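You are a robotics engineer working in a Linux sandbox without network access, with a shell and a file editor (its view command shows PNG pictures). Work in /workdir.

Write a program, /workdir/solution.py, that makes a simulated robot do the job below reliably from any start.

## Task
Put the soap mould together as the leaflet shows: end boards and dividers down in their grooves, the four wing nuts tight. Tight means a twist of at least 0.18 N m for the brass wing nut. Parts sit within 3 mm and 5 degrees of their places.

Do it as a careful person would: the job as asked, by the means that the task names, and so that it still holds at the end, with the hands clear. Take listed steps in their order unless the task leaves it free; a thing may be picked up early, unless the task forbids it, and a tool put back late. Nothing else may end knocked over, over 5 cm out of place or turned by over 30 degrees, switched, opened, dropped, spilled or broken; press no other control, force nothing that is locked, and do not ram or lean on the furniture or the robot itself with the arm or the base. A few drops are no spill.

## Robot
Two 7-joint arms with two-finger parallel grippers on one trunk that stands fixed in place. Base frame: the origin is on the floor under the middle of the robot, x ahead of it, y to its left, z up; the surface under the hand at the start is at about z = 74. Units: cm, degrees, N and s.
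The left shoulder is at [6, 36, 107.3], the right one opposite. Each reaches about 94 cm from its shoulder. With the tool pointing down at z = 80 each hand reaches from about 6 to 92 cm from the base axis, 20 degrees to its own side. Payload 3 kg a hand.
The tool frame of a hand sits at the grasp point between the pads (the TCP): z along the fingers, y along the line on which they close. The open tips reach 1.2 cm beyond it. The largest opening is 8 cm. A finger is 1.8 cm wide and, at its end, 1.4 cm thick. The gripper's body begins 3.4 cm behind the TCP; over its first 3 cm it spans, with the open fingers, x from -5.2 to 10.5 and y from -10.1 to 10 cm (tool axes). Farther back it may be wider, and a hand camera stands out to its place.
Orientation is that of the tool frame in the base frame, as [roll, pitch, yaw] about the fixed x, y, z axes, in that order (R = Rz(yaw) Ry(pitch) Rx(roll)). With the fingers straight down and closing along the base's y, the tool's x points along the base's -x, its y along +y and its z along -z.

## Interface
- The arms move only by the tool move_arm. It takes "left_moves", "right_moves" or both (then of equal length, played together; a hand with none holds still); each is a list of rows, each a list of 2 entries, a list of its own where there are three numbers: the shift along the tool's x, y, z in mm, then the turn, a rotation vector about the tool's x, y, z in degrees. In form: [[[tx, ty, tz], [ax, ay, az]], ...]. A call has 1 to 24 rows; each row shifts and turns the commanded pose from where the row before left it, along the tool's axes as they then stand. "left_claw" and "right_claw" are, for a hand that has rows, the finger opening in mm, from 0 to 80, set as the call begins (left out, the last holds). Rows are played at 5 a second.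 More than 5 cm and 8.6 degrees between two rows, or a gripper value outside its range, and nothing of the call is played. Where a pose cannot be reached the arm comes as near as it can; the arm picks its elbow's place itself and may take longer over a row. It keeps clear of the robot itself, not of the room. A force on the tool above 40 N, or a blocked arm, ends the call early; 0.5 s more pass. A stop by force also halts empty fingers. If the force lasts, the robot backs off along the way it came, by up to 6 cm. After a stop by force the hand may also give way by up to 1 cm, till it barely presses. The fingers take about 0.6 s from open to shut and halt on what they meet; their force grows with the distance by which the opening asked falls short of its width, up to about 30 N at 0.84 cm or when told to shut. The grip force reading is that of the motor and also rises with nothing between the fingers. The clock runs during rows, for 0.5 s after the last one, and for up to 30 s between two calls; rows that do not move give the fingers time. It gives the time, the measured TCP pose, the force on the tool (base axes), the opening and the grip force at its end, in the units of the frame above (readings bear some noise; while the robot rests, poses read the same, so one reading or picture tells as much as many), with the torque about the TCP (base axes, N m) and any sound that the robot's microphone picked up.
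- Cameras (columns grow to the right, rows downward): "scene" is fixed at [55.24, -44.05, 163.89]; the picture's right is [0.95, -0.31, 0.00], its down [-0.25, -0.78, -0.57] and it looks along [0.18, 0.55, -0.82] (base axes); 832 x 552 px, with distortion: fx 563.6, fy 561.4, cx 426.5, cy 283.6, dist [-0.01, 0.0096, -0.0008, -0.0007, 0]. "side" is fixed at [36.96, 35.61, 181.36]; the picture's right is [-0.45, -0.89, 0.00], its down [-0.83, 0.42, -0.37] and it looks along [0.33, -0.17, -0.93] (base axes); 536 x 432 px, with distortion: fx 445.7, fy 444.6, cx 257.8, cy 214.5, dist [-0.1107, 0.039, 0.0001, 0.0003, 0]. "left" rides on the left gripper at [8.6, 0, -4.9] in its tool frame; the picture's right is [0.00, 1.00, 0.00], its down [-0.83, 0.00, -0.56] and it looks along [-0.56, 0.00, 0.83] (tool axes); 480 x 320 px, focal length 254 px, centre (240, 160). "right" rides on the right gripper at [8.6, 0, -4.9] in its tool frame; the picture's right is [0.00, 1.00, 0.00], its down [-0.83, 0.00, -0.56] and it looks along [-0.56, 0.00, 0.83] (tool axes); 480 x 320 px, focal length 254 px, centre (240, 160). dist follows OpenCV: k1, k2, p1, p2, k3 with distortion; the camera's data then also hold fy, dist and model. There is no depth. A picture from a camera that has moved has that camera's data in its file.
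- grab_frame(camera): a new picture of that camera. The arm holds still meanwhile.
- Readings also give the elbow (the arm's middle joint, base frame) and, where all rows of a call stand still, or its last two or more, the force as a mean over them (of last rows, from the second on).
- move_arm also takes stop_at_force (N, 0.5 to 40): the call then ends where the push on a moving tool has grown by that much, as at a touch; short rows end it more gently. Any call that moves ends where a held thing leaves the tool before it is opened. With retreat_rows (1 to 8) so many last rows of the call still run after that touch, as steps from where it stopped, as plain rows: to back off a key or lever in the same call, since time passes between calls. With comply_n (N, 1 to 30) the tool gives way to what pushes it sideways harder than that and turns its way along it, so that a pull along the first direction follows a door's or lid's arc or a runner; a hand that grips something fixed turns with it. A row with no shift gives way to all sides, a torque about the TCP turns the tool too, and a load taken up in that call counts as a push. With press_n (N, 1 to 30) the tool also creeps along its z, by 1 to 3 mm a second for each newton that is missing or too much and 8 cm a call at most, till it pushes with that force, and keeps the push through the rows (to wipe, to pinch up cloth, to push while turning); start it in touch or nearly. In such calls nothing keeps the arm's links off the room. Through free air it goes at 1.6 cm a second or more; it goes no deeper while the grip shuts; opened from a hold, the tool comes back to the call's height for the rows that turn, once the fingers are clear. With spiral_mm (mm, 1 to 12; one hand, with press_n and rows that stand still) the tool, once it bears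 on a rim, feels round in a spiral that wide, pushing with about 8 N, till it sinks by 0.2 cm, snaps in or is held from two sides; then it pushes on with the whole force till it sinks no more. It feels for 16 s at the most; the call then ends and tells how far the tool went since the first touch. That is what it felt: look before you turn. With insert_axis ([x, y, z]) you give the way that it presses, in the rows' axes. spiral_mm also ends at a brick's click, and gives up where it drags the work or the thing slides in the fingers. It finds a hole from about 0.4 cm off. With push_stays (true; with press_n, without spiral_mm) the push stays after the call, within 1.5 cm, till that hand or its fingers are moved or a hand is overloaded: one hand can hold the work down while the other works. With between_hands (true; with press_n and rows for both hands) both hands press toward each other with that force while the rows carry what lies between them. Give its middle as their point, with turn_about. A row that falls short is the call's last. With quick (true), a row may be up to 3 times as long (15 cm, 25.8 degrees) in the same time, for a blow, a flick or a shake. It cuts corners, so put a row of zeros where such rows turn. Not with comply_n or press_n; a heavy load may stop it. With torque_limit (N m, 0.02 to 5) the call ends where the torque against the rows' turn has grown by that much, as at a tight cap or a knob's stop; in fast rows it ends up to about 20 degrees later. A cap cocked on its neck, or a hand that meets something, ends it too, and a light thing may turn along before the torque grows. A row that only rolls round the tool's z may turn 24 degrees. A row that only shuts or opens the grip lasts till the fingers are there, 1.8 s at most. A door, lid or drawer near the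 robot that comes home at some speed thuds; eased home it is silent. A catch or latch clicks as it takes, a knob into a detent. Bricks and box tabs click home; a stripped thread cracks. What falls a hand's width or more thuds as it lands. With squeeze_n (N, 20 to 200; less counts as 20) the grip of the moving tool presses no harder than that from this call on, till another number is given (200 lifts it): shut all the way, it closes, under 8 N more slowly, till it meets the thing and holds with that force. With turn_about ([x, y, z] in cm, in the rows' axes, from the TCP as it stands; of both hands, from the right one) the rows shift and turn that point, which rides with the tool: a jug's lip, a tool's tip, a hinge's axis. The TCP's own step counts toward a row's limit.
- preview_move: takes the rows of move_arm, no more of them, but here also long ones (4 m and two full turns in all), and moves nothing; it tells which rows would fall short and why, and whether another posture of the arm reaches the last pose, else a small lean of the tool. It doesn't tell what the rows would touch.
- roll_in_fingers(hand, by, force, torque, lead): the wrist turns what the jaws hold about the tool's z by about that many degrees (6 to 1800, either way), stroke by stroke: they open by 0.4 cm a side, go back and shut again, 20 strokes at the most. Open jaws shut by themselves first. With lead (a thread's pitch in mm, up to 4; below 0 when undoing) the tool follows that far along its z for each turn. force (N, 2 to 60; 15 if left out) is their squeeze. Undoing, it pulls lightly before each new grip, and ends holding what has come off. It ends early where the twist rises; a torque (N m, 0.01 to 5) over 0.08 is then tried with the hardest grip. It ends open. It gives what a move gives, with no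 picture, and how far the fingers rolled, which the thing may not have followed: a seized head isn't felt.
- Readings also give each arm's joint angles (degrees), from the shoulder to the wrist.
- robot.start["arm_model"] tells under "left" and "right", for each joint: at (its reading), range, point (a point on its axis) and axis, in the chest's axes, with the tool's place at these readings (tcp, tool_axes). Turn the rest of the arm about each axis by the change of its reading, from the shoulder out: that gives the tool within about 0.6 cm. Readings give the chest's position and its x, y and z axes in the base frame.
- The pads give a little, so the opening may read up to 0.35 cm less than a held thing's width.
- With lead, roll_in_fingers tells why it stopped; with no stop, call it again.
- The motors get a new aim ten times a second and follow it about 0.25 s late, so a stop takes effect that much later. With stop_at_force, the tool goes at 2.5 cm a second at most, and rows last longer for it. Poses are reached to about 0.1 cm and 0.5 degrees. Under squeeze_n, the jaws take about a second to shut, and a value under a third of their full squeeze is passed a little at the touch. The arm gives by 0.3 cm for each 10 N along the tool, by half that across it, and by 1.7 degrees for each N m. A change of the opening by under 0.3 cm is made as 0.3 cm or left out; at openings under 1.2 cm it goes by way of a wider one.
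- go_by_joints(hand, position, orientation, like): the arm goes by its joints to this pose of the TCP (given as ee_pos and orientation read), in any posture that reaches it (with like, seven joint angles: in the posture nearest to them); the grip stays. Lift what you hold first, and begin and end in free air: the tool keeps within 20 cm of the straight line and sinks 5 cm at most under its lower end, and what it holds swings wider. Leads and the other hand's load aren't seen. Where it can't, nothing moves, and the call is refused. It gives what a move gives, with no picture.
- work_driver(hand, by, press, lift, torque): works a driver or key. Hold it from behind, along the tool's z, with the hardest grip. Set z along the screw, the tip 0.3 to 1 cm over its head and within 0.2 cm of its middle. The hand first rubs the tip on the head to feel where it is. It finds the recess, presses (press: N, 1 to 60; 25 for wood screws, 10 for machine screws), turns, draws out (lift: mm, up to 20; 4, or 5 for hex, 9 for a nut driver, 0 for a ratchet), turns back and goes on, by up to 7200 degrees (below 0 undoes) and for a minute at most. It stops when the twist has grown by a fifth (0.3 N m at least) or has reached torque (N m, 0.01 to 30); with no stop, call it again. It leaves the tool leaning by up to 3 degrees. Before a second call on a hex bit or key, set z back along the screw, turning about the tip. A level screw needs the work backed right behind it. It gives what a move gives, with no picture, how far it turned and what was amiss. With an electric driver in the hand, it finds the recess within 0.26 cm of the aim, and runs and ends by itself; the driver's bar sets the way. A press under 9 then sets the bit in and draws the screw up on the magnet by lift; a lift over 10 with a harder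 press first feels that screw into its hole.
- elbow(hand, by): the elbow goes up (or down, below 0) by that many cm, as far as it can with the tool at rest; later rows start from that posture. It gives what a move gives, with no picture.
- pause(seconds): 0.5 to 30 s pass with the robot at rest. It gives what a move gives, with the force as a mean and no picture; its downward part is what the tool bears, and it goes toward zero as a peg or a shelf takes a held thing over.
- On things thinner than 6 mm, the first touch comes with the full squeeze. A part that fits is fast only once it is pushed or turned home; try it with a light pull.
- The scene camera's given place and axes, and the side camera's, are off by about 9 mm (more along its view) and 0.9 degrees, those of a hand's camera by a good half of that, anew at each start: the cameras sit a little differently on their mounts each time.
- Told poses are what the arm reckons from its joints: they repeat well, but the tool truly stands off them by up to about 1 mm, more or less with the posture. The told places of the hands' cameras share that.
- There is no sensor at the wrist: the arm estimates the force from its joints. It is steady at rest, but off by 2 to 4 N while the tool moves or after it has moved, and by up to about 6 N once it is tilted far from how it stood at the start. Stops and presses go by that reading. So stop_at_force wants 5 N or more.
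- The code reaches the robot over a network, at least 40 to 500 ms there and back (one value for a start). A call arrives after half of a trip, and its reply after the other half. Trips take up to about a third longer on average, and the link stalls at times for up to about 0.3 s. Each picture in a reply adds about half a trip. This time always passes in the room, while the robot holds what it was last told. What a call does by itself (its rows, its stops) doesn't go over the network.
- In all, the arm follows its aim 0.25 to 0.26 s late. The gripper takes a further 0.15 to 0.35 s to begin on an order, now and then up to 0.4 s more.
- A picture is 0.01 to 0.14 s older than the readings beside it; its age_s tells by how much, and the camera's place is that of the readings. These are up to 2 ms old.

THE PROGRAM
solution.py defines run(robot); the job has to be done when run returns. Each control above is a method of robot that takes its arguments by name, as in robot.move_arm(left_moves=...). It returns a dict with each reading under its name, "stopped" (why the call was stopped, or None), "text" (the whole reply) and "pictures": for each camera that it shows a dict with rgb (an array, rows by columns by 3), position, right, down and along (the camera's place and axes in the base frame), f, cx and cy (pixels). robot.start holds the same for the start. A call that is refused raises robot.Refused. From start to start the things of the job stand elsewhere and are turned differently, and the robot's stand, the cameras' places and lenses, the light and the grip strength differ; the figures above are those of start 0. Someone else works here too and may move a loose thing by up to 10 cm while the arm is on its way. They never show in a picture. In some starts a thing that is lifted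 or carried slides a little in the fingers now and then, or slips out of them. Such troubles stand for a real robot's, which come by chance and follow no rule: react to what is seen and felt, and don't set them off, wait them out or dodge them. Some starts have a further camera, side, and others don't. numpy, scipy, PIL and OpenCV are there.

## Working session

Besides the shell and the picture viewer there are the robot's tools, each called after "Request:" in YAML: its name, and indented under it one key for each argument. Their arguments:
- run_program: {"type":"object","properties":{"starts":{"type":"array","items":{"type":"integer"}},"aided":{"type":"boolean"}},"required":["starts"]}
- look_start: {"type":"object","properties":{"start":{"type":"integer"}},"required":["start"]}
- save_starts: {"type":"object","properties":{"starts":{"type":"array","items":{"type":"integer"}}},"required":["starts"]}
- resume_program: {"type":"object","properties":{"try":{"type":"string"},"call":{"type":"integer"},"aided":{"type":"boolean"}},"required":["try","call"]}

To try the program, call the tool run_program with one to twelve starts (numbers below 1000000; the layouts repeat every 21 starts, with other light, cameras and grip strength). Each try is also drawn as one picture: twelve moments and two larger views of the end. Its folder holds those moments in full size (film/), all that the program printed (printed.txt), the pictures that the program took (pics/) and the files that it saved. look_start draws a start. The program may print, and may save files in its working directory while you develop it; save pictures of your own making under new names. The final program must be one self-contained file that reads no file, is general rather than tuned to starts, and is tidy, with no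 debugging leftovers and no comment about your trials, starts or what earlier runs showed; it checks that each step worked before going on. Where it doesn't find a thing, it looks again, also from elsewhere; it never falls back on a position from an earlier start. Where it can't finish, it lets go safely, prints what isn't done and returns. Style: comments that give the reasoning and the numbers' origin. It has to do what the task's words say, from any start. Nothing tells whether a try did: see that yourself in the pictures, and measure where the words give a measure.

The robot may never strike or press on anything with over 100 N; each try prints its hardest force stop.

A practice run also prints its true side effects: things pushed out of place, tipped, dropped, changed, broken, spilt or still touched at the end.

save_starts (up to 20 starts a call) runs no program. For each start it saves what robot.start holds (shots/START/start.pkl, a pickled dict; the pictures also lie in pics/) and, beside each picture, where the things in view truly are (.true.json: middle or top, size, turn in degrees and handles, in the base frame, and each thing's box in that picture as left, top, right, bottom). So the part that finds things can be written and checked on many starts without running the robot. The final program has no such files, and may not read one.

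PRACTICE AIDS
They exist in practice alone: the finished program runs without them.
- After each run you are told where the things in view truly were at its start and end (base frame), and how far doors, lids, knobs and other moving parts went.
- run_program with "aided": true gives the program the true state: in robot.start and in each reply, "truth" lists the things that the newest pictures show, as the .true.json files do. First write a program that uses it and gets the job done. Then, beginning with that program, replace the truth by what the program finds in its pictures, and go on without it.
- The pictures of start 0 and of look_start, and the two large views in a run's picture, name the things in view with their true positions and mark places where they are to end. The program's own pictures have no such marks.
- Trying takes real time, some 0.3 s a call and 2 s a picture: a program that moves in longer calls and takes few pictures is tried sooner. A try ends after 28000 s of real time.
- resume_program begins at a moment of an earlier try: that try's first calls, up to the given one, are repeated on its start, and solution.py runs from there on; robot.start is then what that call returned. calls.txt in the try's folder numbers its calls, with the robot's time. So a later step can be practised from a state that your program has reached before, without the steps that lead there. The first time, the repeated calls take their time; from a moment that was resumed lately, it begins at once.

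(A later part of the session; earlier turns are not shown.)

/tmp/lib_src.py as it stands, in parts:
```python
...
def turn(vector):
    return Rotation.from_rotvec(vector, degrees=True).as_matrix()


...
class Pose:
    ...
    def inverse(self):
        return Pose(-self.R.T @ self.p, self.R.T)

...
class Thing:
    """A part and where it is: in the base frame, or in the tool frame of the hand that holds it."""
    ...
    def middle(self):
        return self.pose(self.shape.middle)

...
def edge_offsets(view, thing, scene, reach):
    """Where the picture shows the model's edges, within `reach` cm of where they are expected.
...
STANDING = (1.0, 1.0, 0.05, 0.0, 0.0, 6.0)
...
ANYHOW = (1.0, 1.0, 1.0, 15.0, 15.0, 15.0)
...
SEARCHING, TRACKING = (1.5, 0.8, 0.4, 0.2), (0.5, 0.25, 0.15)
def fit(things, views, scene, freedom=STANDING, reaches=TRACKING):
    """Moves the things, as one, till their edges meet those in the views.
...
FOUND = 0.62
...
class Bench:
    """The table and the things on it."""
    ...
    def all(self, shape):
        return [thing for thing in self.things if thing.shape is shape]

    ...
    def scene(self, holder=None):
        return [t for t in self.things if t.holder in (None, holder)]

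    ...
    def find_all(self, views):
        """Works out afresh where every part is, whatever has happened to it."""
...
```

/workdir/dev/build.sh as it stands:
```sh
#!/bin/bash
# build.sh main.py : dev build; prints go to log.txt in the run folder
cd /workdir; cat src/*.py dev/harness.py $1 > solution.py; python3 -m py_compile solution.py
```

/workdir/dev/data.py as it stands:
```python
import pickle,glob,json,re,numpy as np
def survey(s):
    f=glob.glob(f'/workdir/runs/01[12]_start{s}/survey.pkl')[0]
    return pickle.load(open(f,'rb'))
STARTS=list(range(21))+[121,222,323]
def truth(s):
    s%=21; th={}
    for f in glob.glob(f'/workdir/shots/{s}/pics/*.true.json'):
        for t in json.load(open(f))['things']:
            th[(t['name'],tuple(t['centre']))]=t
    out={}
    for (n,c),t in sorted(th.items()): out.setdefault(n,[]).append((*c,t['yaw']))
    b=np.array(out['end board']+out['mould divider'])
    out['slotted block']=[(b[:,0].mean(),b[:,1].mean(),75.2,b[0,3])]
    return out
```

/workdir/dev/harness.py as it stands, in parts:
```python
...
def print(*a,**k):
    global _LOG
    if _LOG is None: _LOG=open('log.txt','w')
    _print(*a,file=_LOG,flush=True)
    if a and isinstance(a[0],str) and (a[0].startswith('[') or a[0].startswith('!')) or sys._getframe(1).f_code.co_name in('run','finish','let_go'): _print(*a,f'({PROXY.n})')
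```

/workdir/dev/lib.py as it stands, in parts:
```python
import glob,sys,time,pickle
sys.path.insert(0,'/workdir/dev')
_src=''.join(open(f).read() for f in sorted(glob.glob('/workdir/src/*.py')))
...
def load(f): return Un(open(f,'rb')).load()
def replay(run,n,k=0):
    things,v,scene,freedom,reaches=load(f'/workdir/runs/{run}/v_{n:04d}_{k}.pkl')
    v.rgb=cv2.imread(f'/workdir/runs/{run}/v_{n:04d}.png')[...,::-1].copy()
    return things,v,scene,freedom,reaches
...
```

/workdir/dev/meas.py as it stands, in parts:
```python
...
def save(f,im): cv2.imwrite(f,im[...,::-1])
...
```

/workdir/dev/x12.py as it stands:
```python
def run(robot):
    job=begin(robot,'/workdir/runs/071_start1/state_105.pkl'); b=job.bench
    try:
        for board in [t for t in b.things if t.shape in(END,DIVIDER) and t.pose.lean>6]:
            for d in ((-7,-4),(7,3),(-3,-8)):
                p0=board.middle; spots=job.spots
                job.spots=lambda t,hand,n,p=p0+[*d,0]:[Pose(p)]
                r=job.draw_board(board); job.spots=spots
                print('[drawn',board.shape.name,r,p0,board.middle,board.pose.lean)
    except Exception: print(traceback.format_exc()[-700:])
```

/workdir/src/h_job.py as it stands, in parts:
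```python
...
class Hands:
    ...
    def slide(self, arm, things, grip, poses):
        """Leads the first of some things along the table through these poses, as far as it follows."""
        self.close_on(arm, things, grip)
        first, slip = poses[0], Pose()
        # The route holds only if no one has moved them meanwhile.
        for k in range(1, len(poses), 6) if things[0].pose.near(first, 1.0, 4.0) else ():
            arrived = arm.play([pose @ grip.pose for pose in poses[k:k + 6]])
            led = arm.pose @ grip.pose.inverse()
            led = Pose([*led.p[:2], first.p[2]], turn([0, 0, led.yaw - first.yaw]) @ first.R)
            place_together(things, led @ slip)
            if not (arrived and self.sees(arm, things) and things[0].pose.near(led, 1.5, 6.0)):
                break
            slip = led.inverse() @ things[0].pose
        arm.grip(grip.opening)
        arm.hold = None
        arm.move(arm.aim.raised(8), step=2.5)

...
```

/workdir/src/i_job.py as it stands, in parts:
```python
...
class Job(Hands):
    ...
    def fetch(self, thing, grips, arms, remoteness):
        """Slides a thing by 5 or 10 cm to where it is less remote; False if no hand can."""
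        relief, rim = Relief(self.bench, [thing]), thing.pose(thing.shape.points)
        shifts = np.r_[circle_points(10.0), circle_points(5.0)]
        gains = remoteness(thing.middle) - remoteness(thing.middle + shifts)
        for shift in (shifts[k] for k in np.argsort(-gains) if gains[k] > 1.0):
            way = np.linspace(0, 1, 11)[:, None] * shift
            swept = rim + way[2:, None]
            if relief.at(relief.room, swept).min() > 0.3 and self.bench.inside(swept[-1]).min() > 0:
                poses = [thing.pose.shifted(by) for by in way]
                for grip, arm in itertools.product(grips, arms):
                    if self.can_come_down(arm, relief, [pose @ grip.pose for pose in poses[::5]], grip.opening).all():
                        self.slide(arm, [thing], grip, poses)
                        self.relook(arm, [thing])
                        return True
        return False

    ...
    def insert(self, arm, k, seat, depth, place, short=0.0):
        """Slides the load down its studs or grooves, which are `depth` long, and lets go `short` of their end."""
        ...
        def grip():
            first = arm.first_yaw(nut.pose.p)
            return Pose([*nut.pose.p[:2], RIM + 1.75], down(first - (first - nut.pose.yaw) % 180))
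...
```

View /tmp/s.png

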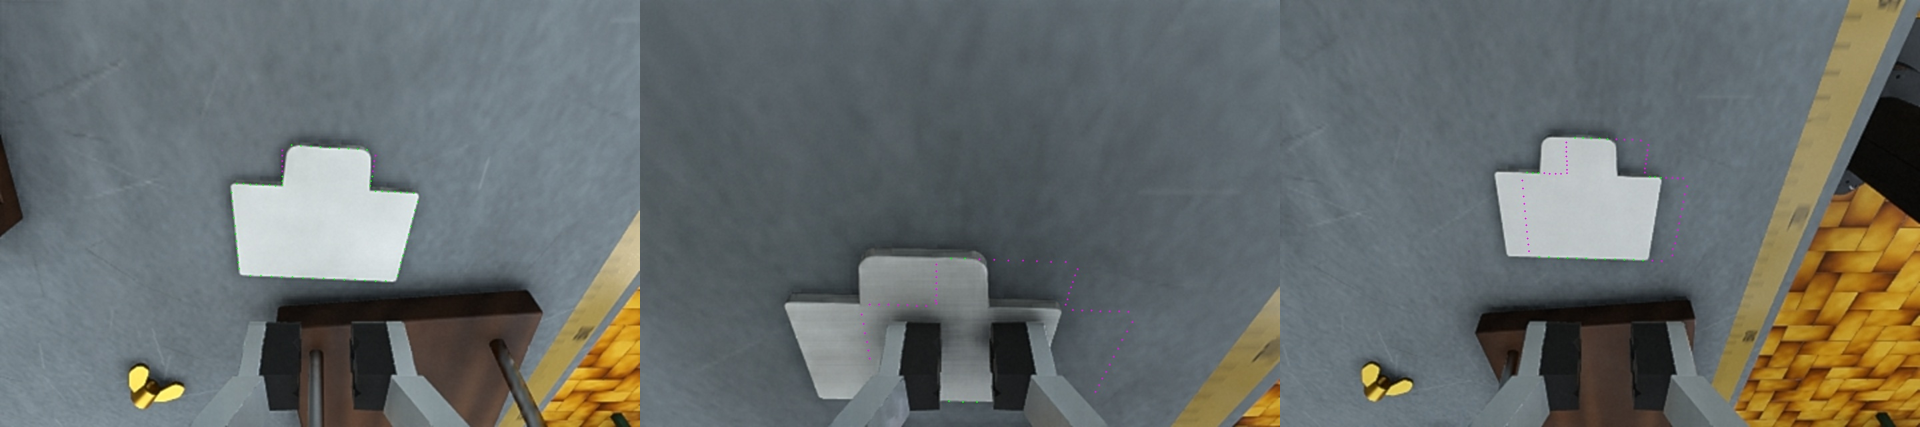

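```bash
cd /workdir; python3 - <<'E'
import sys; sys.path.insert(0,'/workdir/dev'); from ed import *
sub('i_job.py',"""            way = np.linspace(0, 1, 11)[:, None] * shift
            swept = rim + way[2:, None]
""","""            way = np.linspace(0, 1, 25)[:, None] * shift
            swept = rim + way[4::2, None]
""")
sub('i_job.py',"for pose in poses[::5]], grip.opening).all():\n                        self.slide(arm, [thing]","for pose in poses[::8]], grip.opening).all():\n                        self.slide(arm, [thing]")
E
dev/build.sh dev/x12.py
```

```text
(no output)
```

Request:
resume_program:
  try: "runs/071_start1"
  call: 105

```text
start 1: the program ran to its end; ended at 215 s after 11 calls; force stops 0; side effects: none; picture: runs/073_start1/film.png
truly, at the start (base frame, cm): mould base middle [62.2, 2.6, 77.8], turned 96.0 degrees; mould side middle [73.0, 27.6, 76.6], turned -4.0 degrees; mould side middle [80.7, 41.4, 76.6], turned -3.0 degrees; end board middle [85.0, -20.3, 77.4], turned -105.0 degrees; mould divider middle [84.0, -24.2, 78.3], turned -105.0 degrees; mould divider middle [83.0, -28.1, 78.3], turned -105.0 degrees; mould divider middle [81.9, -31.9, 78.3], turned -105.0 degrees; mould divider middle [80.9, -35.8, 78.3], turned -105.0 degrees; end board middle [79.9, -39.7, 77.4], turned -105.0 degrees; brass wing nut middle [77.1, 5.7, 74.6], turned -179.0 degrees; brass wing nut middle [71.7, 48.2, 74.6], turned -135.0 degrees; brass wing nut middle [76.8, 33.9, 74.6], turned 170.0 degrees; brass wing nut middle [78.8, -4.2, 74.6], turned -51.0 degrees; slotted block middle [82.4, -30.0, 75.2], turned -105.0 degrees
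truly, at the end (base frame, cm): mould base middle [62.2, 2.6, 77.8], turned 96.0 degrees; mould side middle [73.0, 27.6, 76.6], turned -4.0 degrees; mould side middle [80.7, 41.4, 76.6], turned -3.0 degrees; end board middle [85.0, -20.3, 77.4], turned -105.0 degrees; mould divider middle [84.0, -24.2, 78.3], turned -105.0 degrees; mould divider middle [83.0, -28.1, 78.3], turned -105.0 degrees; mould divider middle [81.9, -31.9, 78.3], turned -105.0 degrees; mould divider middle [65.8, -18.6, 74.2], turned 87.0 degrees; end board middle [65.9, -42.9, 74.5], turned 102.0 degrees; brass wing nut middle [77.1, 5.7, 74.6], turned -179.0 degrees; brass wing nut middle [71.7, 48.2, 74.6], turned -135.0 degrees; brass wing nut middle [76.8, 33.9, 74.6], turned 170.0 degrees; brass wing nut middle [78.8, -4.2, 74.6], turned -51.0 degrees; slotted block middle [82.4, -30.0, 75.2], turned -105.0 degrees
Traceback (most recent call last):
  File "solution.py", line 2424, in run
    r=job.draw_board(board); job.spots=spots
  File "solution.py", line 2105, in draw_board
    return len(bare) and self.fetch(board, grips, self.arms[::-1], lambda p: cdist(p.reshape(-1, 3)[:, :2], bare).min(1))
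                         ~~~~~~~~~~^^^^^^^^^^^^^^^^^^^^^^^^^^^^^^^^^^^^^^^^^^^^^^^^^^^^^^^^^^^^^^^^^^^^^^^^^^^^^^^^^^^^^^
  File "solution.py", line 2014, in fetch
    self.relook(arm, [thing])
    ~~~~~~~~~~~^^^^^^^^^^^^^^
  File "solution.py", line 1510, in relook
    raise Failed(f'the {things[0].shape.name} is not where it was')
<run_path>.Failed: the divider is not where it was
 (116)
```

```bash
cd /workdir; dev/lg 073_start1 109 117 220 | grep -v "File\|~~\|^ self\|return"; sed -n '/^def edge_offsets/,/^STANDING/p' src/e_find.py; python3 -c "
from PIL import Image; import glob
f=sorted(glob.glob('runs/073_start1/fit_*'))[1:]; im=[Image.open(x).resize((640,427)) for x in f]
W=Image.new('RGB',(640*len(im),427)); [W.paste(x,(640*i,0)) for i,x in enumerate(im)]; W.save('/tmp/s.png')"
```

```text
109 t205.6 r m<close_on n1 p[67.83 -17.21 79.42] e[-0.01 0.04 0.06] F[-0.2 1.3 1.5] Tz-0.04 o1.47
110 t208.2 r m<lower n9 p[67.83 -17.22 75.7] e[-0.01 0.03 -0.01] F[0.7 1. 1.1] Tz0.07 o1.47
111 t209.3 r m<close_on n2 p[67.86 -17.21 75.68] e[0.02 0.04 0.32] F[-0.8 0.5 7.] Tz0.08 o1.47
112 t211.3 r slide<g n6 p[65.79 -18.48 75.69] e[0.1 0.05 0.3] F[0. 1.6 5.5] Tz0.11 o1.45
 fit divider share 0.14 [66.68 -14.63 74.19] r[92.17 51.1 -92.06] d[0.68 0.35 -0.01] [0. -0. -6.45]
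114 t213.3 r grip<slide n4 p[65.79 -18.49 75.69] e[0.1 0.05 0.3] F[-0.1 1.4 5.9] Tz0.11 o1.45
115 t214.9 r m<slide n4 p[65.66 -18.59 83.36] e[-0.03 -0.05 -0.03] F[-0.5 1.5 0.9] Tz-0.01 o1.47
 fit divider share 0.15 [66.46 -15.01 74.19] r[91.16 52.08 -91.05] d[0.46 -0.03 -0.01] [0. -0. -4.97]
Traceback (most recent call last):
<run_path>.Failed: the divider is not where it was

def edge_offsets(view, thing, scene, reach):
    """Where the picture shows the model's edges, within `reach` cm of where they are expected.

    Returns the edge points that should show, their offsets in pixels (nan if none
    was found) and how each offset grows as its point shifts in the base frame.
    """
    camera, pose = view.pose, thing.seen_from(view)
    points = pose(thing.shape.points)
    pixels, depth = view.project(points), camera.inverse()(points)[:, 2]
    along = view.project(points + 0.01 * thing.shape.tangents @ pose.R.T) - pixels
    column, row = np.clip(np.round(pixels).astype(int), 0, view.size - 1).T
    index = np.flatnonzero((depth > 3) & (pixels > 3).all(1) & (pixels < view.size - 4).all(1)
                           & view.clear[row, column] & (np.linalg.norm(along, axis=1) * depth > 0.002 * view.f))
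    pixels, depth, along = pixels[index], depth[index], unit(along[index])
    across = along[:, ::-1] * [-1, 1]

    # An edge counts if nothing hides it and the models promise a clean step in colour across it.
    beside = view.rays(pixels + np.array([-1.5, -0.2, 0.2, 1.5])[:, None, None] * across) @ camera.R.T
    met, looks = cast(camera.p, beside.reshape(-1, 3), [(t.shape, t.seen_from(view)) for t in scene])
    met, looks = met.reshape(4, -1)[1:3] - depth, looks.reshape(4, -1, 4)
    step, wide = looks[2] - looks[1], looks[3] - looks[0]
    size, cue = np.linalg.norm(step[:, :3], axis=1), unit(step[:, :3])
    # Brass is dull or dazzling by turns; its cue is the yellow beyond that of the background.
    brass = np.abs(step[:, 3]) > 0.5
    red, green, blue, _ = np.where(step[:, 3:] > 0, looks[1], looks[2]).T
    cue[brass] = (step[:, 3:] * np.c_[(blue - green) / red, np.ones_like(red), -np.ones_like(red)])[brass]
    size[brass] = 0.25
    # The hand's shadow changes the looks of what it holds, and a side on its end stands
    # against the room, so there any step will do.
    shaded = bool(thing.holder) and thing.shape is not NUT or thing.on_end
    useful = ((met.max(0) > -0.15) & (met.min(0) > -0.6) & (met.min(0) < 0.6)
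              & (brass | (size > (0.15 if shaded else 0.6))) & (np.linalg.norm(step - wide, axis=1) < 0.5 * size))
    index, pixels, depth, along, across, size, cue = (
        a[useful] for a in (index, pixels, depth, along, across, size, cue))
    if not len(index):
        return index, np.zeros(0), np.zeros((0, 3))

    span = np.clip(reach * view.f / depth, 2.5, 30)
    shifts = np.arange(-int(2 * span.max()) - 6, int(2 * span.max()) + 7) / 2
    line = pixels[:, None] + shifts[:, None] * across[:, None]
    profile = sum(cv2.remap(view.colours, np.float32(line + k * along[:, None]), None, cv2.INTER_CUBIC,
                            borderMode=cv2.BORDER_REPLICATE) for k in (-1, 0, 1)) / 3
    slope = 2 * ndimage.gaussian_filter1d(profile, 1.8, axis=1, order=1)
    slope = np.linalg.norm(slope, axis=2) if shaded else np.einsum('nkc,nc->nk', slope, cue)
    # Blur spreads a step over 3 to 5 pixels; a slope of a third of that still counts.
    least = 0.025 if shaded else 0.08 * size[:, None]
    is_peak = (slope == ndimage.maximum_filter1d(slope, 3, axis=1)) & (slope > least)
    merit = is_peak * slope * np.clip(1 - (shifts / span[:, None]) ** 2, 0, 1)
    rows, peak = np.arange(len(index)), np.clip(merit.argmax(1), 1, len(shifts) - 2)
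    offsets = shifts[peak] + vertex(*(slope[rows, peak + k] for k in (-1, 0, 1))) / 2
    offsets[merit.max(1) <= 0] = np.nan
    sight = view.rays(pixels)[:, :2]
    growth = np.c_[across, -(across * sight).sum(1)] * (view.f / depth)[:, None]
    return index, offsets, growth @ camera.R.T


# How far a thing may be off in x, y, z and about these axes, in the frame that its pose is given in.
STANDING = (1.0, 1.0, 0.05, 0.0, 0.0, 6.0)
```

View /tmp/s.png

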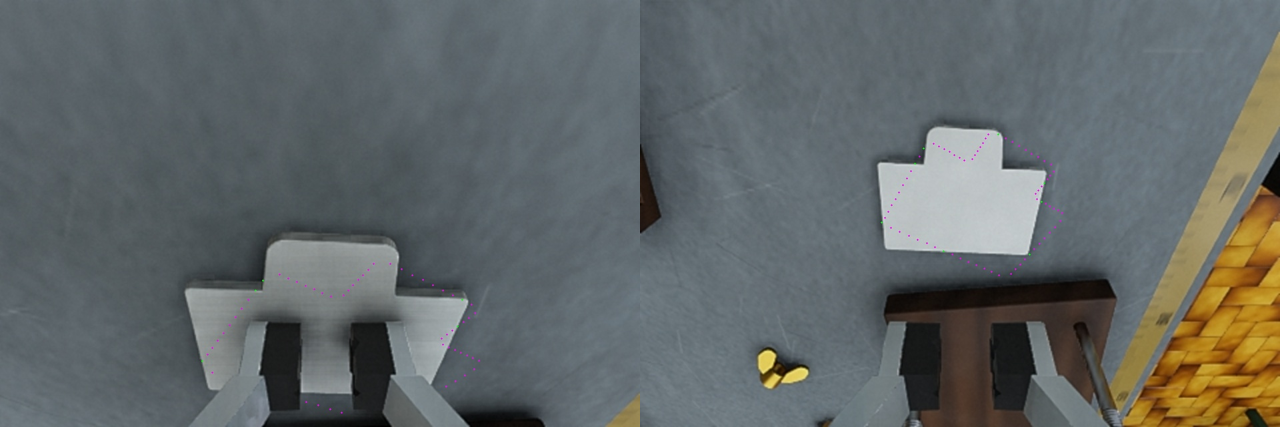

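```bash
cd /workdir; python3 - <<'E'
import sys; sys.path.insert(0,'/workdir/dev'); from ed import *
sub('h_job.py',"turn([0, 0, led.yaw - first.yaw]) @ first.R)","turn([0, 0, (led @ first.inverse()).yaw]) @ first.R)")
E
dev/build.sh dev/x12.py
```

```text
(no output)
```

Request:
resume_program:
  try: "runs/071_start1"
  call: 105

```text
start 1: the program ran to its end; ended at 269 s after 51 calls; force stops 0; side effects: none; picture: runs/074_start1/film.png
truly, at the start (base frame, cm): mould base middle [62.2, 2.6, 77.8], turned 96.0 degrees; mould side middle [73.0, 27.6, 76.6], turned -4.0 degrees; mould side middle [80.7, 41.4, 76.6], turned -3.0 degrees; end board middle [85.0, -20.3, 77.4], turned -105.0 degrees; mould divider middle [84.0, -24.2, 78.3], turned -105.0 degrees; mould divider middle [83.0, -28.1, 78.3], turned -105.0 degrees; mould divider middle [81.9, -31.9, 78.3], turned -105.0 degrees; mould divider middle [80.9, -35.8, 78.3], turned -105.0 degrees; end board middle [79.9, -39.7, 77.4], turned -105.0 degrees; brass wing nut middle [77.1, 5.7, 74.6], turned -179.0 degrees; brass wing nut middle [71.7, 48.2, 74.6], turned -135.0 degrees; brass wing nut middle [76.8, 33.9, 74.6], turned 170.0 degrees; brass wing nut middle [78.8, -4.2, 74.6], turned -51.0 degrees; slotted block middle [82.4, -30.0, 75.2], turned -105.0 degrees
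truly, at the end (base frame, cm): mould base middle [62.2, 2.6, 77.8], turned 96.0 degrees; mould side middle [73.0, 27.6, 76.6], turned -4.0 degrees; mould side middle [80.7, 41.4, 76.6], turned -3.0 degrees; end board middle [85.0, -20.3, 77.4], turned -105.0 degrees; mould divider middle [84.0, -24.2, 78.3], turned -105.0 degrees; mould divider middle [83.0, -28.1, 78.3], turned -105.0 degrees; mould divider middle [81.9, -31.9, 78.3], turned -105.0 degrees; mould divider middle [63.0, -25.9, 74.2], turned 87.0 degrees; end board middle [65.9, -42.9, 74.5], turned 102.0 degrees; brass wing nut middle [77.1, 5.7, 74.6], turned -179.0 degrees; brass wing nut middle [71.7, 48.2, 74.6], turned -135.0 degrees; brass wing nut middle [76.8, 33.9, 74.6], turned 170.0 degrees; brass wing nut middle [78.8, -4.2, 74.6], turned -51.0 degrees; slotted block middle [82.4, -30.0, 75.2], turned -105.0 degrees
[drawn divider True [ 67.85 -17.28  74.2 ] [ 59.31 -22.26  74.13] 90.07497282790835 (122)
[drawn divider True [ 59.31 -22.26  74.13] [ 67.98 -17.37  74.17] 90.07497282792075 (138)
[drawn divider True [ 67.98 -17.37  74.17] [ 63.05 -25.86  74.2 ] 90.07497282924763 (154)
        ~~~~~~~~~~^^^^^^^^^^^^^^^^^^^^^^^^^^^^^^^^^^^^^^^^^^^^^^^^^^^^^^^^^^^^^^^^^^^^^^^^^^^^^^^^^^^^^^
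  File "solution.py", line 2013, in fetch
    self.slide(arm, [thing], grip, poses)
    ~~~~~~~~~~^^^^^^^^^^^^^^^^^^^^^^^^^^^
  File "solution.py", line 2408, in g
    return f(self,*a,**k)
  File "solution.py", line 1620, in slide
    self.close_on(arm, things, grip)
    ~~~~~~~~~~~~~^^^^^^^^^^^^^^^^^^^
  File "solution.py", line 1528, in close_on
    self.relook(arm, things, view=view)
    ~~~~~~~~~~~^^^^^^^^^^^^^^^^^^^^^^^^
  File "solution.py", line 1510, in relook
    raise Failed(f'the {things[0].shape.name} is not where it was')
<run_path>.Failed: the end board is not where it was
 (156)
```

```bash
cd /workdir; grep -a "^survey 105" runs/071_start1/log.txt | grep -o "('end board'[^)]*)"; grep -a -B8 "^survey 105" runs/071_start1/log.txt | grep add | cut -c1-200;  dev/lg 074_start1 154 157 220 | grep -v "File\|~~\|^ self\|return"; sed -n '/^def unexplained/,/^def edge_offsets/p' src/e_find.py; cp runs/074_start1/fit_0156.jpg /tmp/s.jpg
```

```text
('end board', None, [85.0, -20.3, 77.4])
('end board', None, [66.9, -42.8, 76.9])
  add side [80.69 41.37 76.6 ] [0.66 0.84]
  add side [73.03 27.58 76.61] [0.69 0.84]
  add wing nut [78.84 -4.17 74.67] [0.89 0.78 0.75 0.57 0.35]
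  add wing nut [71.75 48.14 74.57] [0.9  0.79 0.81 0.47 0.44]
  add wing nut [77.05  5.73 74.67] [0.94 0.74 0.73 0.55 0.44]
  add wing nut [76.79 33.82 74.58] [0.93 0.74 0.7  0.4  0.42]
  add divider [ 67.85 -17.28  74.2 ] [0.98 0.98 0.98 0.26 0.14 0.71 0.71 0.21]
  add end board [ 66.9  -42.84  76.92] [0.97 0.97 0.26 0.98 1.   0.71 0.   0.53]
== slide 154 t=265.1 ['right']
155 t268.1 r t<close_on n8 p[66.86 -42.87 84.45] e[-0.05 -0.04 0.03] F[-1. 0.4 0.6] Tz-0.06 o1.47
 fit end board share 0.00 [69.39 -42.96 76.18] r[-82.39 -34.01 107.82] d[0. 0. 0.] [0. 0. 0.]
 raise Failed(f'the {things[0].shape.name} is not where it was')
<run_path>.Failed: the end board is not where it was

def unexplained(views, shape, scene, points, known_ground):
    """For each of a 3D array of places, the views that show a board's colour there where the
    scene has none, less twice those that show another colour."""
    total, flat = 0, points.reshape(len(points), -1, 3)
    for view in views:
        camera = view.pose
        rays = view.rays(np.stack(np.meshgrid(*map(np.arange, view.size)), -1)[::2, ::2]) @ camera.R.T
        depth, look = cast(camera.p, rays.reshape(-1, 3), [(thing.shape, thing.pose) for thing in scene])
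        depth, look = depth.reshape(rays.shape[:2]), np.nan_to_num(look[:, :3], nan=1.9).reshape(rays.shape)
        seen = resembles(cv2.GaussianBlur(view.colours, (0, 0), 0.8)[::2, ::2], shape)
        new = (seen * (1 - resembles(look, shape))).max(0) * known_ground(camera.p + rays * depth[..., None])
        image = np.dstack([(new - 2 * (1 - seen[0])) * view.clear[::2, ::2], depth]).astype(np.float32)
        votes, met = np.moveaxis(cv2.remap(image, np.float32(view.project(flat) / 2), None, cv2.INTER_LINEAR), -1, 0)
        ahead = (flat - camera.p) @ camera.R[:, 2]
        total = total + votes * (ahead > 3) * (ahead < met + 0.3)
    return total.reshape(points.shape[:-1])


def plate_poses(shape, votes, corner, cell, count=8):
    """The poses at which a board gathers most votes, by letting random guesses breed."""
    rng, middle = np.random.default_rng(0), shape.middle
    # Points on its middle plane, and 6 mm beyond its edges.
    _, first, second = np.diag(shape.high - shape.low + 1.2)[np.argsort(shape.high - shape.low)]
    points = patch(middle - (first + second) / 2, first, second, 0.9)
    inner = np.any([(points @ planes[:, :3].T + planes[:, 3] < 0).all(1) for planes in shape.planes], 0)
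    around = np.clip(votes, 0, None)

    def score(p, R):
        index = np.moveaxis((p[:, None] + (points - middle) @ R.transpose(0, 2, 1) - corner) / cell, -1, 0)
        return (ndimage.map_coordinates(votes, index[..., inner], order=1, cval=-4).mean(1)
                - 0.3 * ndimage.map_coordinates(around, index[..., ~inner], order=1).mean(1))
    weight = around.ravel() ** 3 + 1e-9
    drawn = rng.choice(votes.size, 20000, p=weight / weight.sum())
    p = corner + cell * np.transpose(np.unravel_index(drawn, votes.shape))
    R = Rotation.random(len(p), random_state=0).as_matrix()
    best = np.argsort(-score(p, R))[:150]
    p, R = p[best], R[best]
    for size in np.geomspace(1.0, 0.1, 24):
        steps = size * rng.normal(size=(len(p), 30, 6)) * (np.arange(30) > 0)[:, None]
        p = (p[:, None] + 0.7 * steps[..., :3]).reshape(-1, 3)
        R = turn(14 * steps[..., 3:].reshape(-1, 3)) @ np.repeat(R, 30, 0)
        scores = score(p, R).reshape(-1, 30)
        best = scores.argmax(1) + 30 * np.arange(len(scores))
        p, R = p[best], R[best]
    poses, taken = [], []
    for k in np.argsort(-scores.max(1)):
        pose = Pose(p[k] - R[k] @ middle, R[k])
        outline = pose(np.concatenate(shape.corners))
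        distinct = all(cdist(outline, other).min(1).max() > 1.2 for other in taken)
        if distinct and len(poses) < count and scores[k].max() > 0.15:
            poses.append(pose)
            taken.append(outline)
    return poses


def edge_offsets(view, thing, scene, reach):
```

View /tmp/s.jpg

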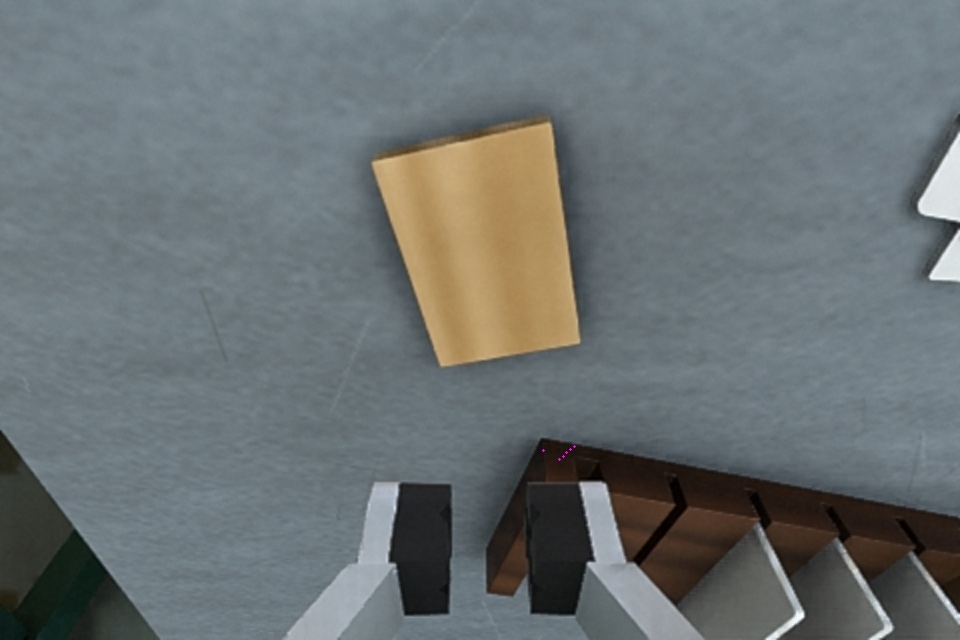

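```bash
cd /workdir; grep -a "add \(end board\|divider\|side\)" runs/0[4-6]*/log.txt | awk -F'[][]' '{n=split($4,a," "); if(n>=5) print}' | cut -c1-170 | wc -l; for r in runs/06[468]*; do grep -a -A12 "add \(end board\|divider\|side\)" $r/log.txt | awk -F'[][]' -v r=$r '/add (end|div|side)/{n=split($4,a," "); if(n>=5) {s=$0}} /^survey/{if(s!="") {split($0,b," "); print r, b[2], s; s=""}}'; done | cut -c1-150
```

```text
85
runs/066_start1040 199   add side [72.33 40.83 75.19] [0.59 0.57 0.6  0.61 0.61 0.57 0.6  0.61 0.61 0.6  0.61 0.59 0.59 0.59 0.57 0.6 ]
runs/066_start1040 253   add side [72.46 41.06 75.18] [0.65 0.65 0.63 0.63 0.27 0.61 0.19 0.61 0.63 0.63 0.65 0.65 0.23 0.63 0.3  0.64]
runs/066_start1040 299   add side [69.98 35.28 75.17] [0.64 0.69 0.64 0.67 0.67 0.63 0.69 0.63 0.69 0.64 0.69 0.63 0.63 0.67 0.64 0.67]
runs/066_start1040 468   add divider [ 72.24 -11.81  74.22] [0.97 0.97 0.97 0.97 0.97 0.97 0.36 0.31]
runs/066_start1040 555   add divider [ 69.99 -17.73  74.18] [0.97 0.43 0.97 0.26 0.26 0.4  0.62 0.24]
runs/068_start1051 94   add side [73.38 31.08 75.21] [0.76 0.76 0.68 0.68 0.76 0.68 0.68 0.76 0.68 0.68 0.76 0.76 0.68 0.76 0.76 0.68]
runs/068_start1051 151   add side [68.41 31.08 75.19] [0.74 0.7  0.74 0.7  0.71 0.67 0.71 0.67 0.7  0.74 0.7  0.74 0.67 0.71 0.67 0.72]
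runs/068_start1051 192   add side [68.42 31.08 75.2 ] [0.74 0.67 0.67 0.74 0.67 0.74 0.65 0.25 0.67 0.74 0.74 0.67 0.74 0.67 0.72 0.27]
runs/068_start1051 234   add side [68.43 31.08 75.18] [0.68 0.71 0.71 0.68 0.71 0.71 0.69 0.71 0.71 0.68 0.68 0.71 0.68 0.68 0.71 0.68]
runs/068_start1051 276   add side [68.44 31.08 75.18] [0.7  0.65 0.7  0.65 0.65 0.66 0.65 0.62 0.65 0.7  0.65 0.7  0.7  0.62 0.7  0.66]
runs/068_start1051 318   add side [68.44 31.08 75.2 ] [0.66 0.73 0.73 0.66 0.71 0.71 0.64 0.64 0.73 0.66 0.66 0.73 0.64 0.64 0.71 0.71]
runs/068_start1051 359   add side [68.45 31.1  75.2 ] [0.7  0.67 0.67 0.68 0.7  0.67 0.7  0.72 0.67 0.7  0.7  0.72 0.67 0.7  0.67 0.68]
runs/068_start1051 401   add side [68.42 31.08 75.19] [0.72 0.65 0.7  0.65 0.69 0.52 0.67 0.5  0.67 0.69 0.65 0.7  0.65 0.5  0.71 0.51]
runs/068_start1051 444   add side [68.43 31.08 75.23] [0.68 0.68 0.65 0.76 0.65 0.73 0.72 0.68 0.76 0.76 0.73 0.68 0.73 0.65 0.65 0.76]
runs/068_start1052 147   add side [80.02 29.46 75.21] [0.84 0.74 0.74 0.84 0.74 0.74 0.86 0.74 0.74 0.84 0.84 0.74 0.84 0.86 0.74 0.86]
```

```bash
cd /workdir; cat > dev/t_rank.py <<'E'
import lib
from lib import *
_add=Bench.add
def add(self,shape,poses,views,freedom=STANDING,reaches=SEARCHING,others=(),least=FOUND):
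    if freedom is ANYHOW:
        for pose in poses[:8]:
            t=Thing(shape,pose); sh=fit([t],views,self.scene(),freedom,reaches)
            n=sum(len(edge_offsets(v,t,self.scene()+[t],0.2)[0]) for v in views)
            print('   ',shape.name,Thing(shape,pose).middle.round(1),'->',t.middle.round(1),'lean %.0f nx %.2f'%(t.pose.lean,t.pose.R[2,0]),'share %.2f n %d'%(sh,n))
    return _add(self,shape,poses,views,freedom,reaches,others,least)
if '-q' not in sys.argv: Bench.add=add
import builtins
lib.print=lambda *a,**k: builtins.print(*a) if a[0]=='  add' and len(a[3])>5 else None
for f in sys.argv[1:]:
    if f[0]=='-': continue
    views,b=load('/workdir/runs/'+f); print(f); b.find_all(views)
E
cd dev; OMP_NUM_THREADS=1 python3 t_rank.py 071_start1/survey_105.pkl 069_start1/survey_105.pkl 037_start1/survey_170.pkl 037_start14/survey_203.pkl 2>&1 | cut -c1-150
```

```text
071_start1/survey_105.pkl
    divider [ 67.8 -17.3  74.4] -> [ 67.9 -17.3  74.2] lean 90 nx -1.00 share 0.98 n 746
    divider [ 67.7 -16.9  75.8] -> [ 67.9 -17.3  74.2] lean 90 nx -1.00 share 0.98 n 746
    divider [ 67.7 -16.7  76.5] -> [ 67.9 -17.3  74.2] lean 90 nx 1.00 share 0.98 n 746
    divider [ 68.1 -16.6  74.7] -> [ 68.2 -16.5  74.6] lean 87 nx -0.99 share 0.26 n 760
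    divider [ 67.6 -16.4  77.1] -> [ 67.7 -16.5  77.3] lean 24 nx -0.41 share 0.14 n 595
    divider [ 67.8 -16.1  74.8] -> [ 68.  -15.5  74.2] lean 90 nx -1.00 share 0.71 n 670
    divider [ 67.9 -16.2  74.3] -> [ 68.  -15.5  74.2] lean 90 nx -1.00 share 0.71 n 670
    divider [ 68.2 -16.7  74.6] -> [ 68.2 -16.8  74.5] lean 85 nx -1.00 share 0.21 n 748
  add divider [ 67.851 -17.282  74.196] [0.98 0.98 0.98 0.26 0.14 0.71 0.71 0.21]
    end board [ 66.  -42.9  74.6] -> [ 66.  -42.8  74.4] lean 90 nx 1.00 share 0.97 n 233
    end board [ 66.  -42.7  75.1] -> [ 66.  -42.8  74.4] lean 90 nx 1.00 share 0.97 n 236
    end board [ 66.3 -42.4  76.8] -> [ 66.7 -42.7  77.6] lean 86 nx -0.67 share 0.26 n 111
    end board [ 66.2 -42.5  75.5] -> [ 66.  -42.8  74.4] lean 90 nx -1.00 share 0.98 n 233
    end board [ 65.9 -42.7  76.5] -> [ 66.9 -42.8  76.9] lean 74 nx -0.64 share 1.00 n 19
    end board [ 65.8 -42.5  76.9] -> [ 66.5 -42.5  77.3] lean 75 nx 0.66 share 0.71 n 22
    end board [ 65.9 -42.2  75.8] -> [ 65.9 -44.4  74.2] lean 57 nx -0.77 share 0.00 n 0
    end board [ 65.8 -42.5  75.9] -> [ 66.  -42.9  74.4] lean 88 nx -1.00 share 0.53 n 274
  add end board [ 66.903 -42.837  76.92 ] [0.97 0.97 0.26 0.98 1.   0.71 0.   0.53]
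069_start1/survey_105.pkl
    divider [ 75.7 -12.   77.4] -> [ 77.5 -12.7  77.3] lean 54 nx -0.15 share 0.16 n 560
    divider [ 75.6 -12.   75.8] -> [ 76.8 -11.9  72.6] lean 158 nx 0.02 share 0.33 n 306
    divider [ 75.2 -12.   77. ] -> [ 75.8 -12.2  75. ] lean 15 nx -0.02 share 0.16 n 526
    divider [ 76.1 -12.   76.5] -> [ 77.1 -11.9  73.8] lean 143 nx -0.03 share 0.30 n 335
    divider [ 75.5 -10.5  77.1] -> [ 75.  -11.2  77.7] lean 35 nx -0.54 share 0.17 n 686
    divider [ 74.4 -12.   76.9] -> [ 74.9 -12.1  74.1] lean 4 nx -0.01 share 0.19 n 495
    divider [ 75.9 -11.9  76.6] -> [ 76.4 -12.   73.7] lean 23 nx -0.04 share 0.19 n 476
    divider [ 75.  -11.9  76.7] -> [ 75.7 -12.4  75. ] lean 125 nx -0.10 share 0.35 n 409
  add divider [ 75.722 -12.395  74.975] [0.16 0.33 0.16 0.3  0.17 0.19 0.19 0.35]
    end board [ 76.1 -15.4  74.7] -> [ 75.9 -15.4  74.9] lean 89 nx 1.00 share 0.87 n 575
    end board [ 75.9 -15.3  75.2] -> [ 75.9 -15.4  74.9] lean 91 nx 1.00 share 0.87 n 575
    end board [ 75.9 -15.5  75.2] -> [ 75.9 -15.4  74.9] lean 89 nx 1.00 share 0.87 n 575
    end board [ 75.8 -15.2  75.7] -> [ 75.9 -15.4  74.9] lean 91 nx 1.00 share 0.87 n 575
    end board [ 75.5 -15.2  76.1] -> [ 75.9 -14.3  74.7] lean 75 nx 0.97 share 0.59 n 440
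    end board [ 75.7 -15.5  75.9] -> [ 75.6 -15.4  76. ] lean 50 nx 0.74 share 0.96 n 84
    end board [ 75.6 -15.6  76.1] -> [ 75.6 -15.6  76.1] lean 62 nx 0.75 share 0.00 n 5
    end board [ 75.4 -14.6  76.5] -> [ 75.7 -14.7  76.9] lean 51 nx 0.45 share 0.21 n 79
  add end board [ 75.592 -15.401  75.98 ] [0.87 0.87 0.87 0.87 0.59 0.96 0.   0.21]
037_start1/survey_170.pkl
  add wing nut [68.192 -9.738 82.185] [0.15 0.15 0.12 0.08 0.06 0.08 0.1  0.08 0.08 0.09 0.13 0.14]
  add wing nut [ 58.4   -10.464  82.42 ] [0.08 0.12 0.08 0.07 0.06 0.06 0.06 0.08 0.06 0.07 0.09 0.07]
  add wing nut [55.958 15.037 82.355] [0.13 0.07 0.08 0.1  0.12 0.11 0.1  0.09 0.11 0.11 0.14 0.11]
    divider [ 57.9 -24.6  74.5] -> [ 58.  -24.6  74.2] lean 90 nx 1.00 share 0.98 n 617
    divider [ 58.  -24.4  75. ] -> [ 58.  -24.6  74.2] lean 90 nx 1.00 share 0.98 n 614
    divider [ 57.8 -24.4  75.6] -> [ 58.  -24.6  74.2] lean 90 nx 1.00 share 0.98 n 612
    divider [ 58.2 -24.2  76. ] -> [ 58.  -24.6  74.2] lean 90 nx -1.00 share 0.98 n 607
    divider [ 58.4 -24.5  75.7] -> [ 58.  -24.6  74.2] lean 90 nx -1.00 share 0.98 n 617
    divider [ 57.5 -23.8  75.1] -> [ 57.4 -23.9  74.2] lean 96 nx 0.98 share 0.26 n 385
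    divider [ 57.9 -23.6  75.4] -> [ 57.3 -24.   73.7] lean 98 nx -0.98 share 0.31 n 223
    divider [ 58.  -23.8  76.9] -> [ 57.3 -24.3  74.5] lean 53 nx -0.79 share 0.28 n 404
  add divider [ 57.976 -24.587  74.169] [0.98 0.98 0.98 0.98 0.98 0.26 0.31 0.28]
    divider [62.2 -1.5 80.7] -> [62.1 -1.5 80.8] lean 57 nx 0.21 share 0.89 n 423
    divider [61.  -1.7 77.4] -> [60.6 -1.5 76.4] lean 82 nx 0.62 share 0.26 n 166
    divider [60.6 -1.9 78.5] -> [60.1 -1.8 77.7] lean 87 nx -0.35 share 0.17 n 177
    divider [60.5 -1.5 77. ] -> [61.1 -0.2 77.3] lean 94 nx -0.90 share 0.27 n 333
    divider [61.6 -1.4 77.3] -> [60.9 -0.8 76.6] lean 107 nx 0.72 share 0.22 n 172
    divider [60.6 -1.5 77. ] -> [60.5 -0.1 76.7] lean 87 nx -0.89 share 0.40 n 235
    divider [60.7 -2.1 77.7] -> [60.2 -0.2 78.1] lean 85 nx 0.94 share 0.22 n 372
    divider [61.6 -1.5 77.6] -> [61.7 -1.5 76.5] lean 108 nx 0.37 share 0.18 n 234
  add divider [62.066 -1.479 80.808] [0.89 0.26 0.17 0.27 0.22 0.4  0.22 0.18]
037_start14/survey_203.pkl
  add wing nut [65.89  -9.626 82.563] [0.14 0.14 0.13 0.12 0.11 0.08 0.07 0.06 0.08 0.07 0.11 0.13]
  add wing nut [67.914 16.188 82.15 ] [0.12 0.13 0.1  0.09 0.1  0.07 0.07 0.08 0.07 0.06 0.16 0.1 ]
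  add wing nut [58.427 16.553 82.244] [0.11 0.14 0.14 0.1  0.09 0.06 0.04 0.05 0.06 0.05 0.07 0.08]
    end board [61.7 -7.6 81.3] -> [61.7 -7.6 81.4] lean 50 nx 0.03 share 0.87 n 266
    end board [61.8 -7.7 81. ] -> [62.1 -8.3 80.7] lean 74 nx -0.13 share 0.36 n 209
    end board [67.7  4.5 83.6] -> [67.7  4.4 83.6] lean 0 nx -0.00 share 0.85 n 307
    end board [53.1  6.5 76.6] -> [52.7  6.2 77.3] lean 9 nx 0.16 share 0.20 n 320
    end board [67.8  4.5 83.6] -> [67.7  4.4 83.6] lean 0 nx -0.00 share 0.85 n 307
    end board [ 53.5 -20.2  76.7] -> [ 52.4 -21.6  76.4] lean 30 nx 0.33 share 0.25 n 295
    end board [ 53.5 -17.7  76.7] -> [ 52.9 -17.2  77.2] lean 10 nx 0.16 share 0.20 n 506
    end board [53.1  6.4 76.6] -> [52.9  6.2 77.2] lean 2 nx 0.01 share 0.15 n 282
    end board [ 53.5 -21.2  75.9] -> [ 52.7 -22.1  74.3] lean 15 nx 0.22 share 0.26 n 313
    end board [ 53.5 -18.4  75.8] -> [ 53.  -17.6  75.1] lean 10 nx 0.14 share 0.20 n 345
    end board [ 53.5 -20.1  76.2] -> [ 53.4 -21.6  74.9] lean 11 nx 0.03 share 0.17 n 315
    end board [ 53.5 -22.3  76.3] -> [ 52.7 -23.4  75.2] lean 14 nx 0.23 share 0.27 n 327
  add end board [67.745  4.394 83.589] [0.85 0.25 0.2  0.15 0.26 0.2  0.17 0.27]
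```

```bash
cd /workdir; python3 - <<'E'
import sys; sys.path.insert(0,'/workdir/dev'); from ed import *
sub('e_find.py',"""    useful = ((met.max(0) > -0.15) & (met.min(0) > -0.6) & (met.min(0) < 0.6)
              & (brass | (size > (0.15 if shaded else 0.6))) & (np.linalg.norm(step - wide, axis=1) < 0.5 * size))
""","""    # A sloping face is about as light as the table, and differs from it by its hue alone.
    least_step = 0.15 if shaded else 0.6 if np.abs(pose.R[2]).max() > 0.97 else 0.35
    useful = ((met.max(0) > -0.15) & (met.min(0) > -0.6) & (met.min(0) < 0.6)
              & (brass | (size > least_step)) & (np.linalg.norm(step - wide, axis=1) < 0.5 * size))
""")
E
cd dev; OMP_NUM_THREADS=1 python3 t_rank.py 071_start1/survey_105.pkl 069_start1/survey_105.pkl 037_start1/survey_170.pkl 037_start14/survey_203.pkl 2>&1 | grep -v "   divider\|wing" | cut -c1-150
```

```text
071_start1/survey_105.pkl
  add divider [ 67.851 -17.282  74.196] [0.98 0.98 0.98 0.26 0.22 0.71 0.71 0.21]
    end board [ 66.  -42.9  74.6] -> [ 66.  -42.8  74.4] lean 90 nx 1.00 share 0.97 n 233
    end board [ 66.  -42.7  75.1] -> [ 66.  -42.8  74.4] lean 90 nx 1.00 share 0.97 n 237
    end board [ 66.3 -42.4  76.8] -> [ 66.5 -42.9  76.8] lean 79 nx -0.66 share 0.37 n 262
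    end board [ 66.2 -42.5  75.5] -> [ 66.  -42.8  74.4] lean 90 nx -1.00 share 0.97 n 233
    end board [ 65.9 -42.7  76.5] -> [ 65.8 -42.8  76.8] lean 73 nx -0.71 share 0.35 n 309
    end board [ 65.8 -42.5  76.9] -> [ 65.1 -42.7  77.5] lean 81 nx 0.65 share 0.38 n 260
    end board [ 65.9 -42.2  75.8] -> [ 66.  -42.8  74.4] lean 90 nx -1.00 share 0.97 n 232
    end board [ 65.8 -42.5  75.9] -> [ 65.9 -42.8  74.5] lean 84 nx -0.99 share 0.58 n 283
  add end board [ 65.953 -42.832  74.409] [0.97 0.97 0.37 0.97 0.35 0.38 0.97 0.58]
069_start1/survey_105.pkl
  add divider [ 75.716 -12.777  75.008] [0.17 0.21 0.24 0.26 0.21 0.18 0.27 0.33]
    end board [ 76.1 -15.4  74.7] -> [ 75.9 -15.4  74.9] lean 89 nx 1.00 share 0.87 n 575
    end board [ 75.9 -15.3  75.2] -> [ 75.9 -15.4  74.9] lean 91 nx 1.00 share 0.87 n 575
    end board [ 75.9 -15.5  75.2] -> [ 75.9 -15.4  74.9] lean 89 nx 1.00 share 0.87 n 576
    end board [ 75.8 -15.2  75.7] -> [ 75.9 -15.4  74.9] lean 91 nx 1.00 share 0.87 n 575
    end board [ 75.5 -15.2  76.1] -> [ 75.7 -15.2  75.3] lean 69 nx 0.93 share 0.53 n 603
    end board [ 75.7 -15.5  75.9] -> [ 75.9 -15.4  74.9] lean 88 nx 1.00 share 0.89 n 575
    end board [ 75.6 -15.6  76.1] -> [ 75.9 -15.4  74.9] lean 88 nx 1.00 share 0.87 n 576
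    end board [ 75.4 -14.6  76.5] -> [ 75.3 -14.3  76.7] lean 57 nx 0.50 share 0.35 n 404
  add end board [ 75.873 -15.359  74.932] [0.87 0.87 0.87 0.87 0.53 0.89 0.87 0.35]
037_start1/survey_170.pkl
  add divider [ 57.976 -24.587  74.169] [0.98 0.98 0.98 0.98 0.98 0.26 0.33 0.22]
  add divider [62.07  -1.48  80.819] [0.86 0.36 0.21 0.24 0.17 0.39 0.3  0.21]
037_start14/survey_203.pkl
    end board [61.7 -7.6 81.3] -> [61.7 -7.5 81.4] lean 50 nx 0.03 share 0.88 n 283
    end board [61.8 -7.7 81. ] -> [62.1 -7.2 81. ] lean 76 nx 0.16 share 0.26 n 272
    end board [67.7  4.5 83.6] -> [67.7  4.4 83.6] lean 0 nx -0.00 share 0.85 n 307
    end board [53.1  6.5 76.6] -> [52.7  6.2 77.3] lean 9 nx 0.16 share 0.20 n 320
    end board [67.8  4.5 83.6] -> [67.7  4.4 83.6] lean 0 nx -0.00 share 0.85 n 307
    end board [ 53.5 -20.2  76.7] -> [ 52.7 -21.4  76.7] lean 30 nx 0.23 share 0.20 n 425
    end board [ 53.5 -17.7  76.7] -> [ 52.9 -17.2  77.2] lean 10 nx 0.16 share 0.20 n 506
    end board [53.1  6.4 76.6] -> [52.9  6.2 77.2] lean 2 nx 0.01 share 0.15 n 282
    end board [ 53.5 -21.2  75.9] -> [ 52.7 -22.2  74.2] lean 16 nx 0.23 share 0.27 n 324
    end board [ 53.5 -18.4  75.8] -> [ 53.  -17.6  75.1] lean 10 nx 0.14 share 0.20 n 347
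    end board [ 53.5 -20.1  76.2] -> [ 53.4 -21.6  74.9] lean 11 nx 0.03 share 0.17 n 315
    end board [ 53.5 -22.3  76.3] -> [ 52.7 -23.4  75.2] lean 15 nx 0.25 share 0.29 n 345
  add end board [67.745  4.394 83.589] [0.85 0.2  0.2  0.15 0.27 0.2  0.17 0.29]
```

```bash
cd /workdir; cd dev; (OMP_NUM_THREADS=1 nohup python3 fuzz.py END 0 42 > /tmp/f1.out 2>&1 &); OMP_NUM_THREADS=1 timeout 570 python3 fuzz.py NUT 0 42 > /tmp/f2.out 2>&1; cut -c1-200 /tmp/f1.out | grep -v " ok "; wc -l /tmp/f1.out /tmp/f2.out; cut -c1-200 /tmp/f2.out | grep -v " ok "
```

```text
END_8 25 FAILED no hand can take the end board drop[ 75 -12]
END_15 21 FAILED no hand can take the end board drop[ 60 -22] slide-end board(59,-31)
END_18 24 FAILED no hand can take the end board drop[ 76 -22]
END_19 18 FAILED no hand can take the end board drop[84 -3]
END_23 28 FAILED no hand can take the end board drop[83 -2] seat
END_24 24 FAILED no hand can take the end board drop[ 69 -25] seat
  25 /tmp/f1.out
  11 /tmp/f2.out
  36 total
NUT_0 232 FAILED the wing nuts are not all on drop[70 56] l-wing[78 16]_ l-wing[78 16]_ l-wing[78 16]_ l-wing[78 20]_ l-wing[78 16]_ l-wing[78 20]_ l-wing[78 16]_ l-wing[78 20]_ l-wing[78 16]_ l-wing[
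NUT_9 163 FAILED the wing nuts are not all on drop[55 -9] l-wing[78 32]_ slide-base(61,4) seat seat seat seat seat seat seat l-wing[80 24]_ l-wing[80 24]_ l-wing[80 24]_ l-wing[80 24]_ l-wing[80 24]_ 
```

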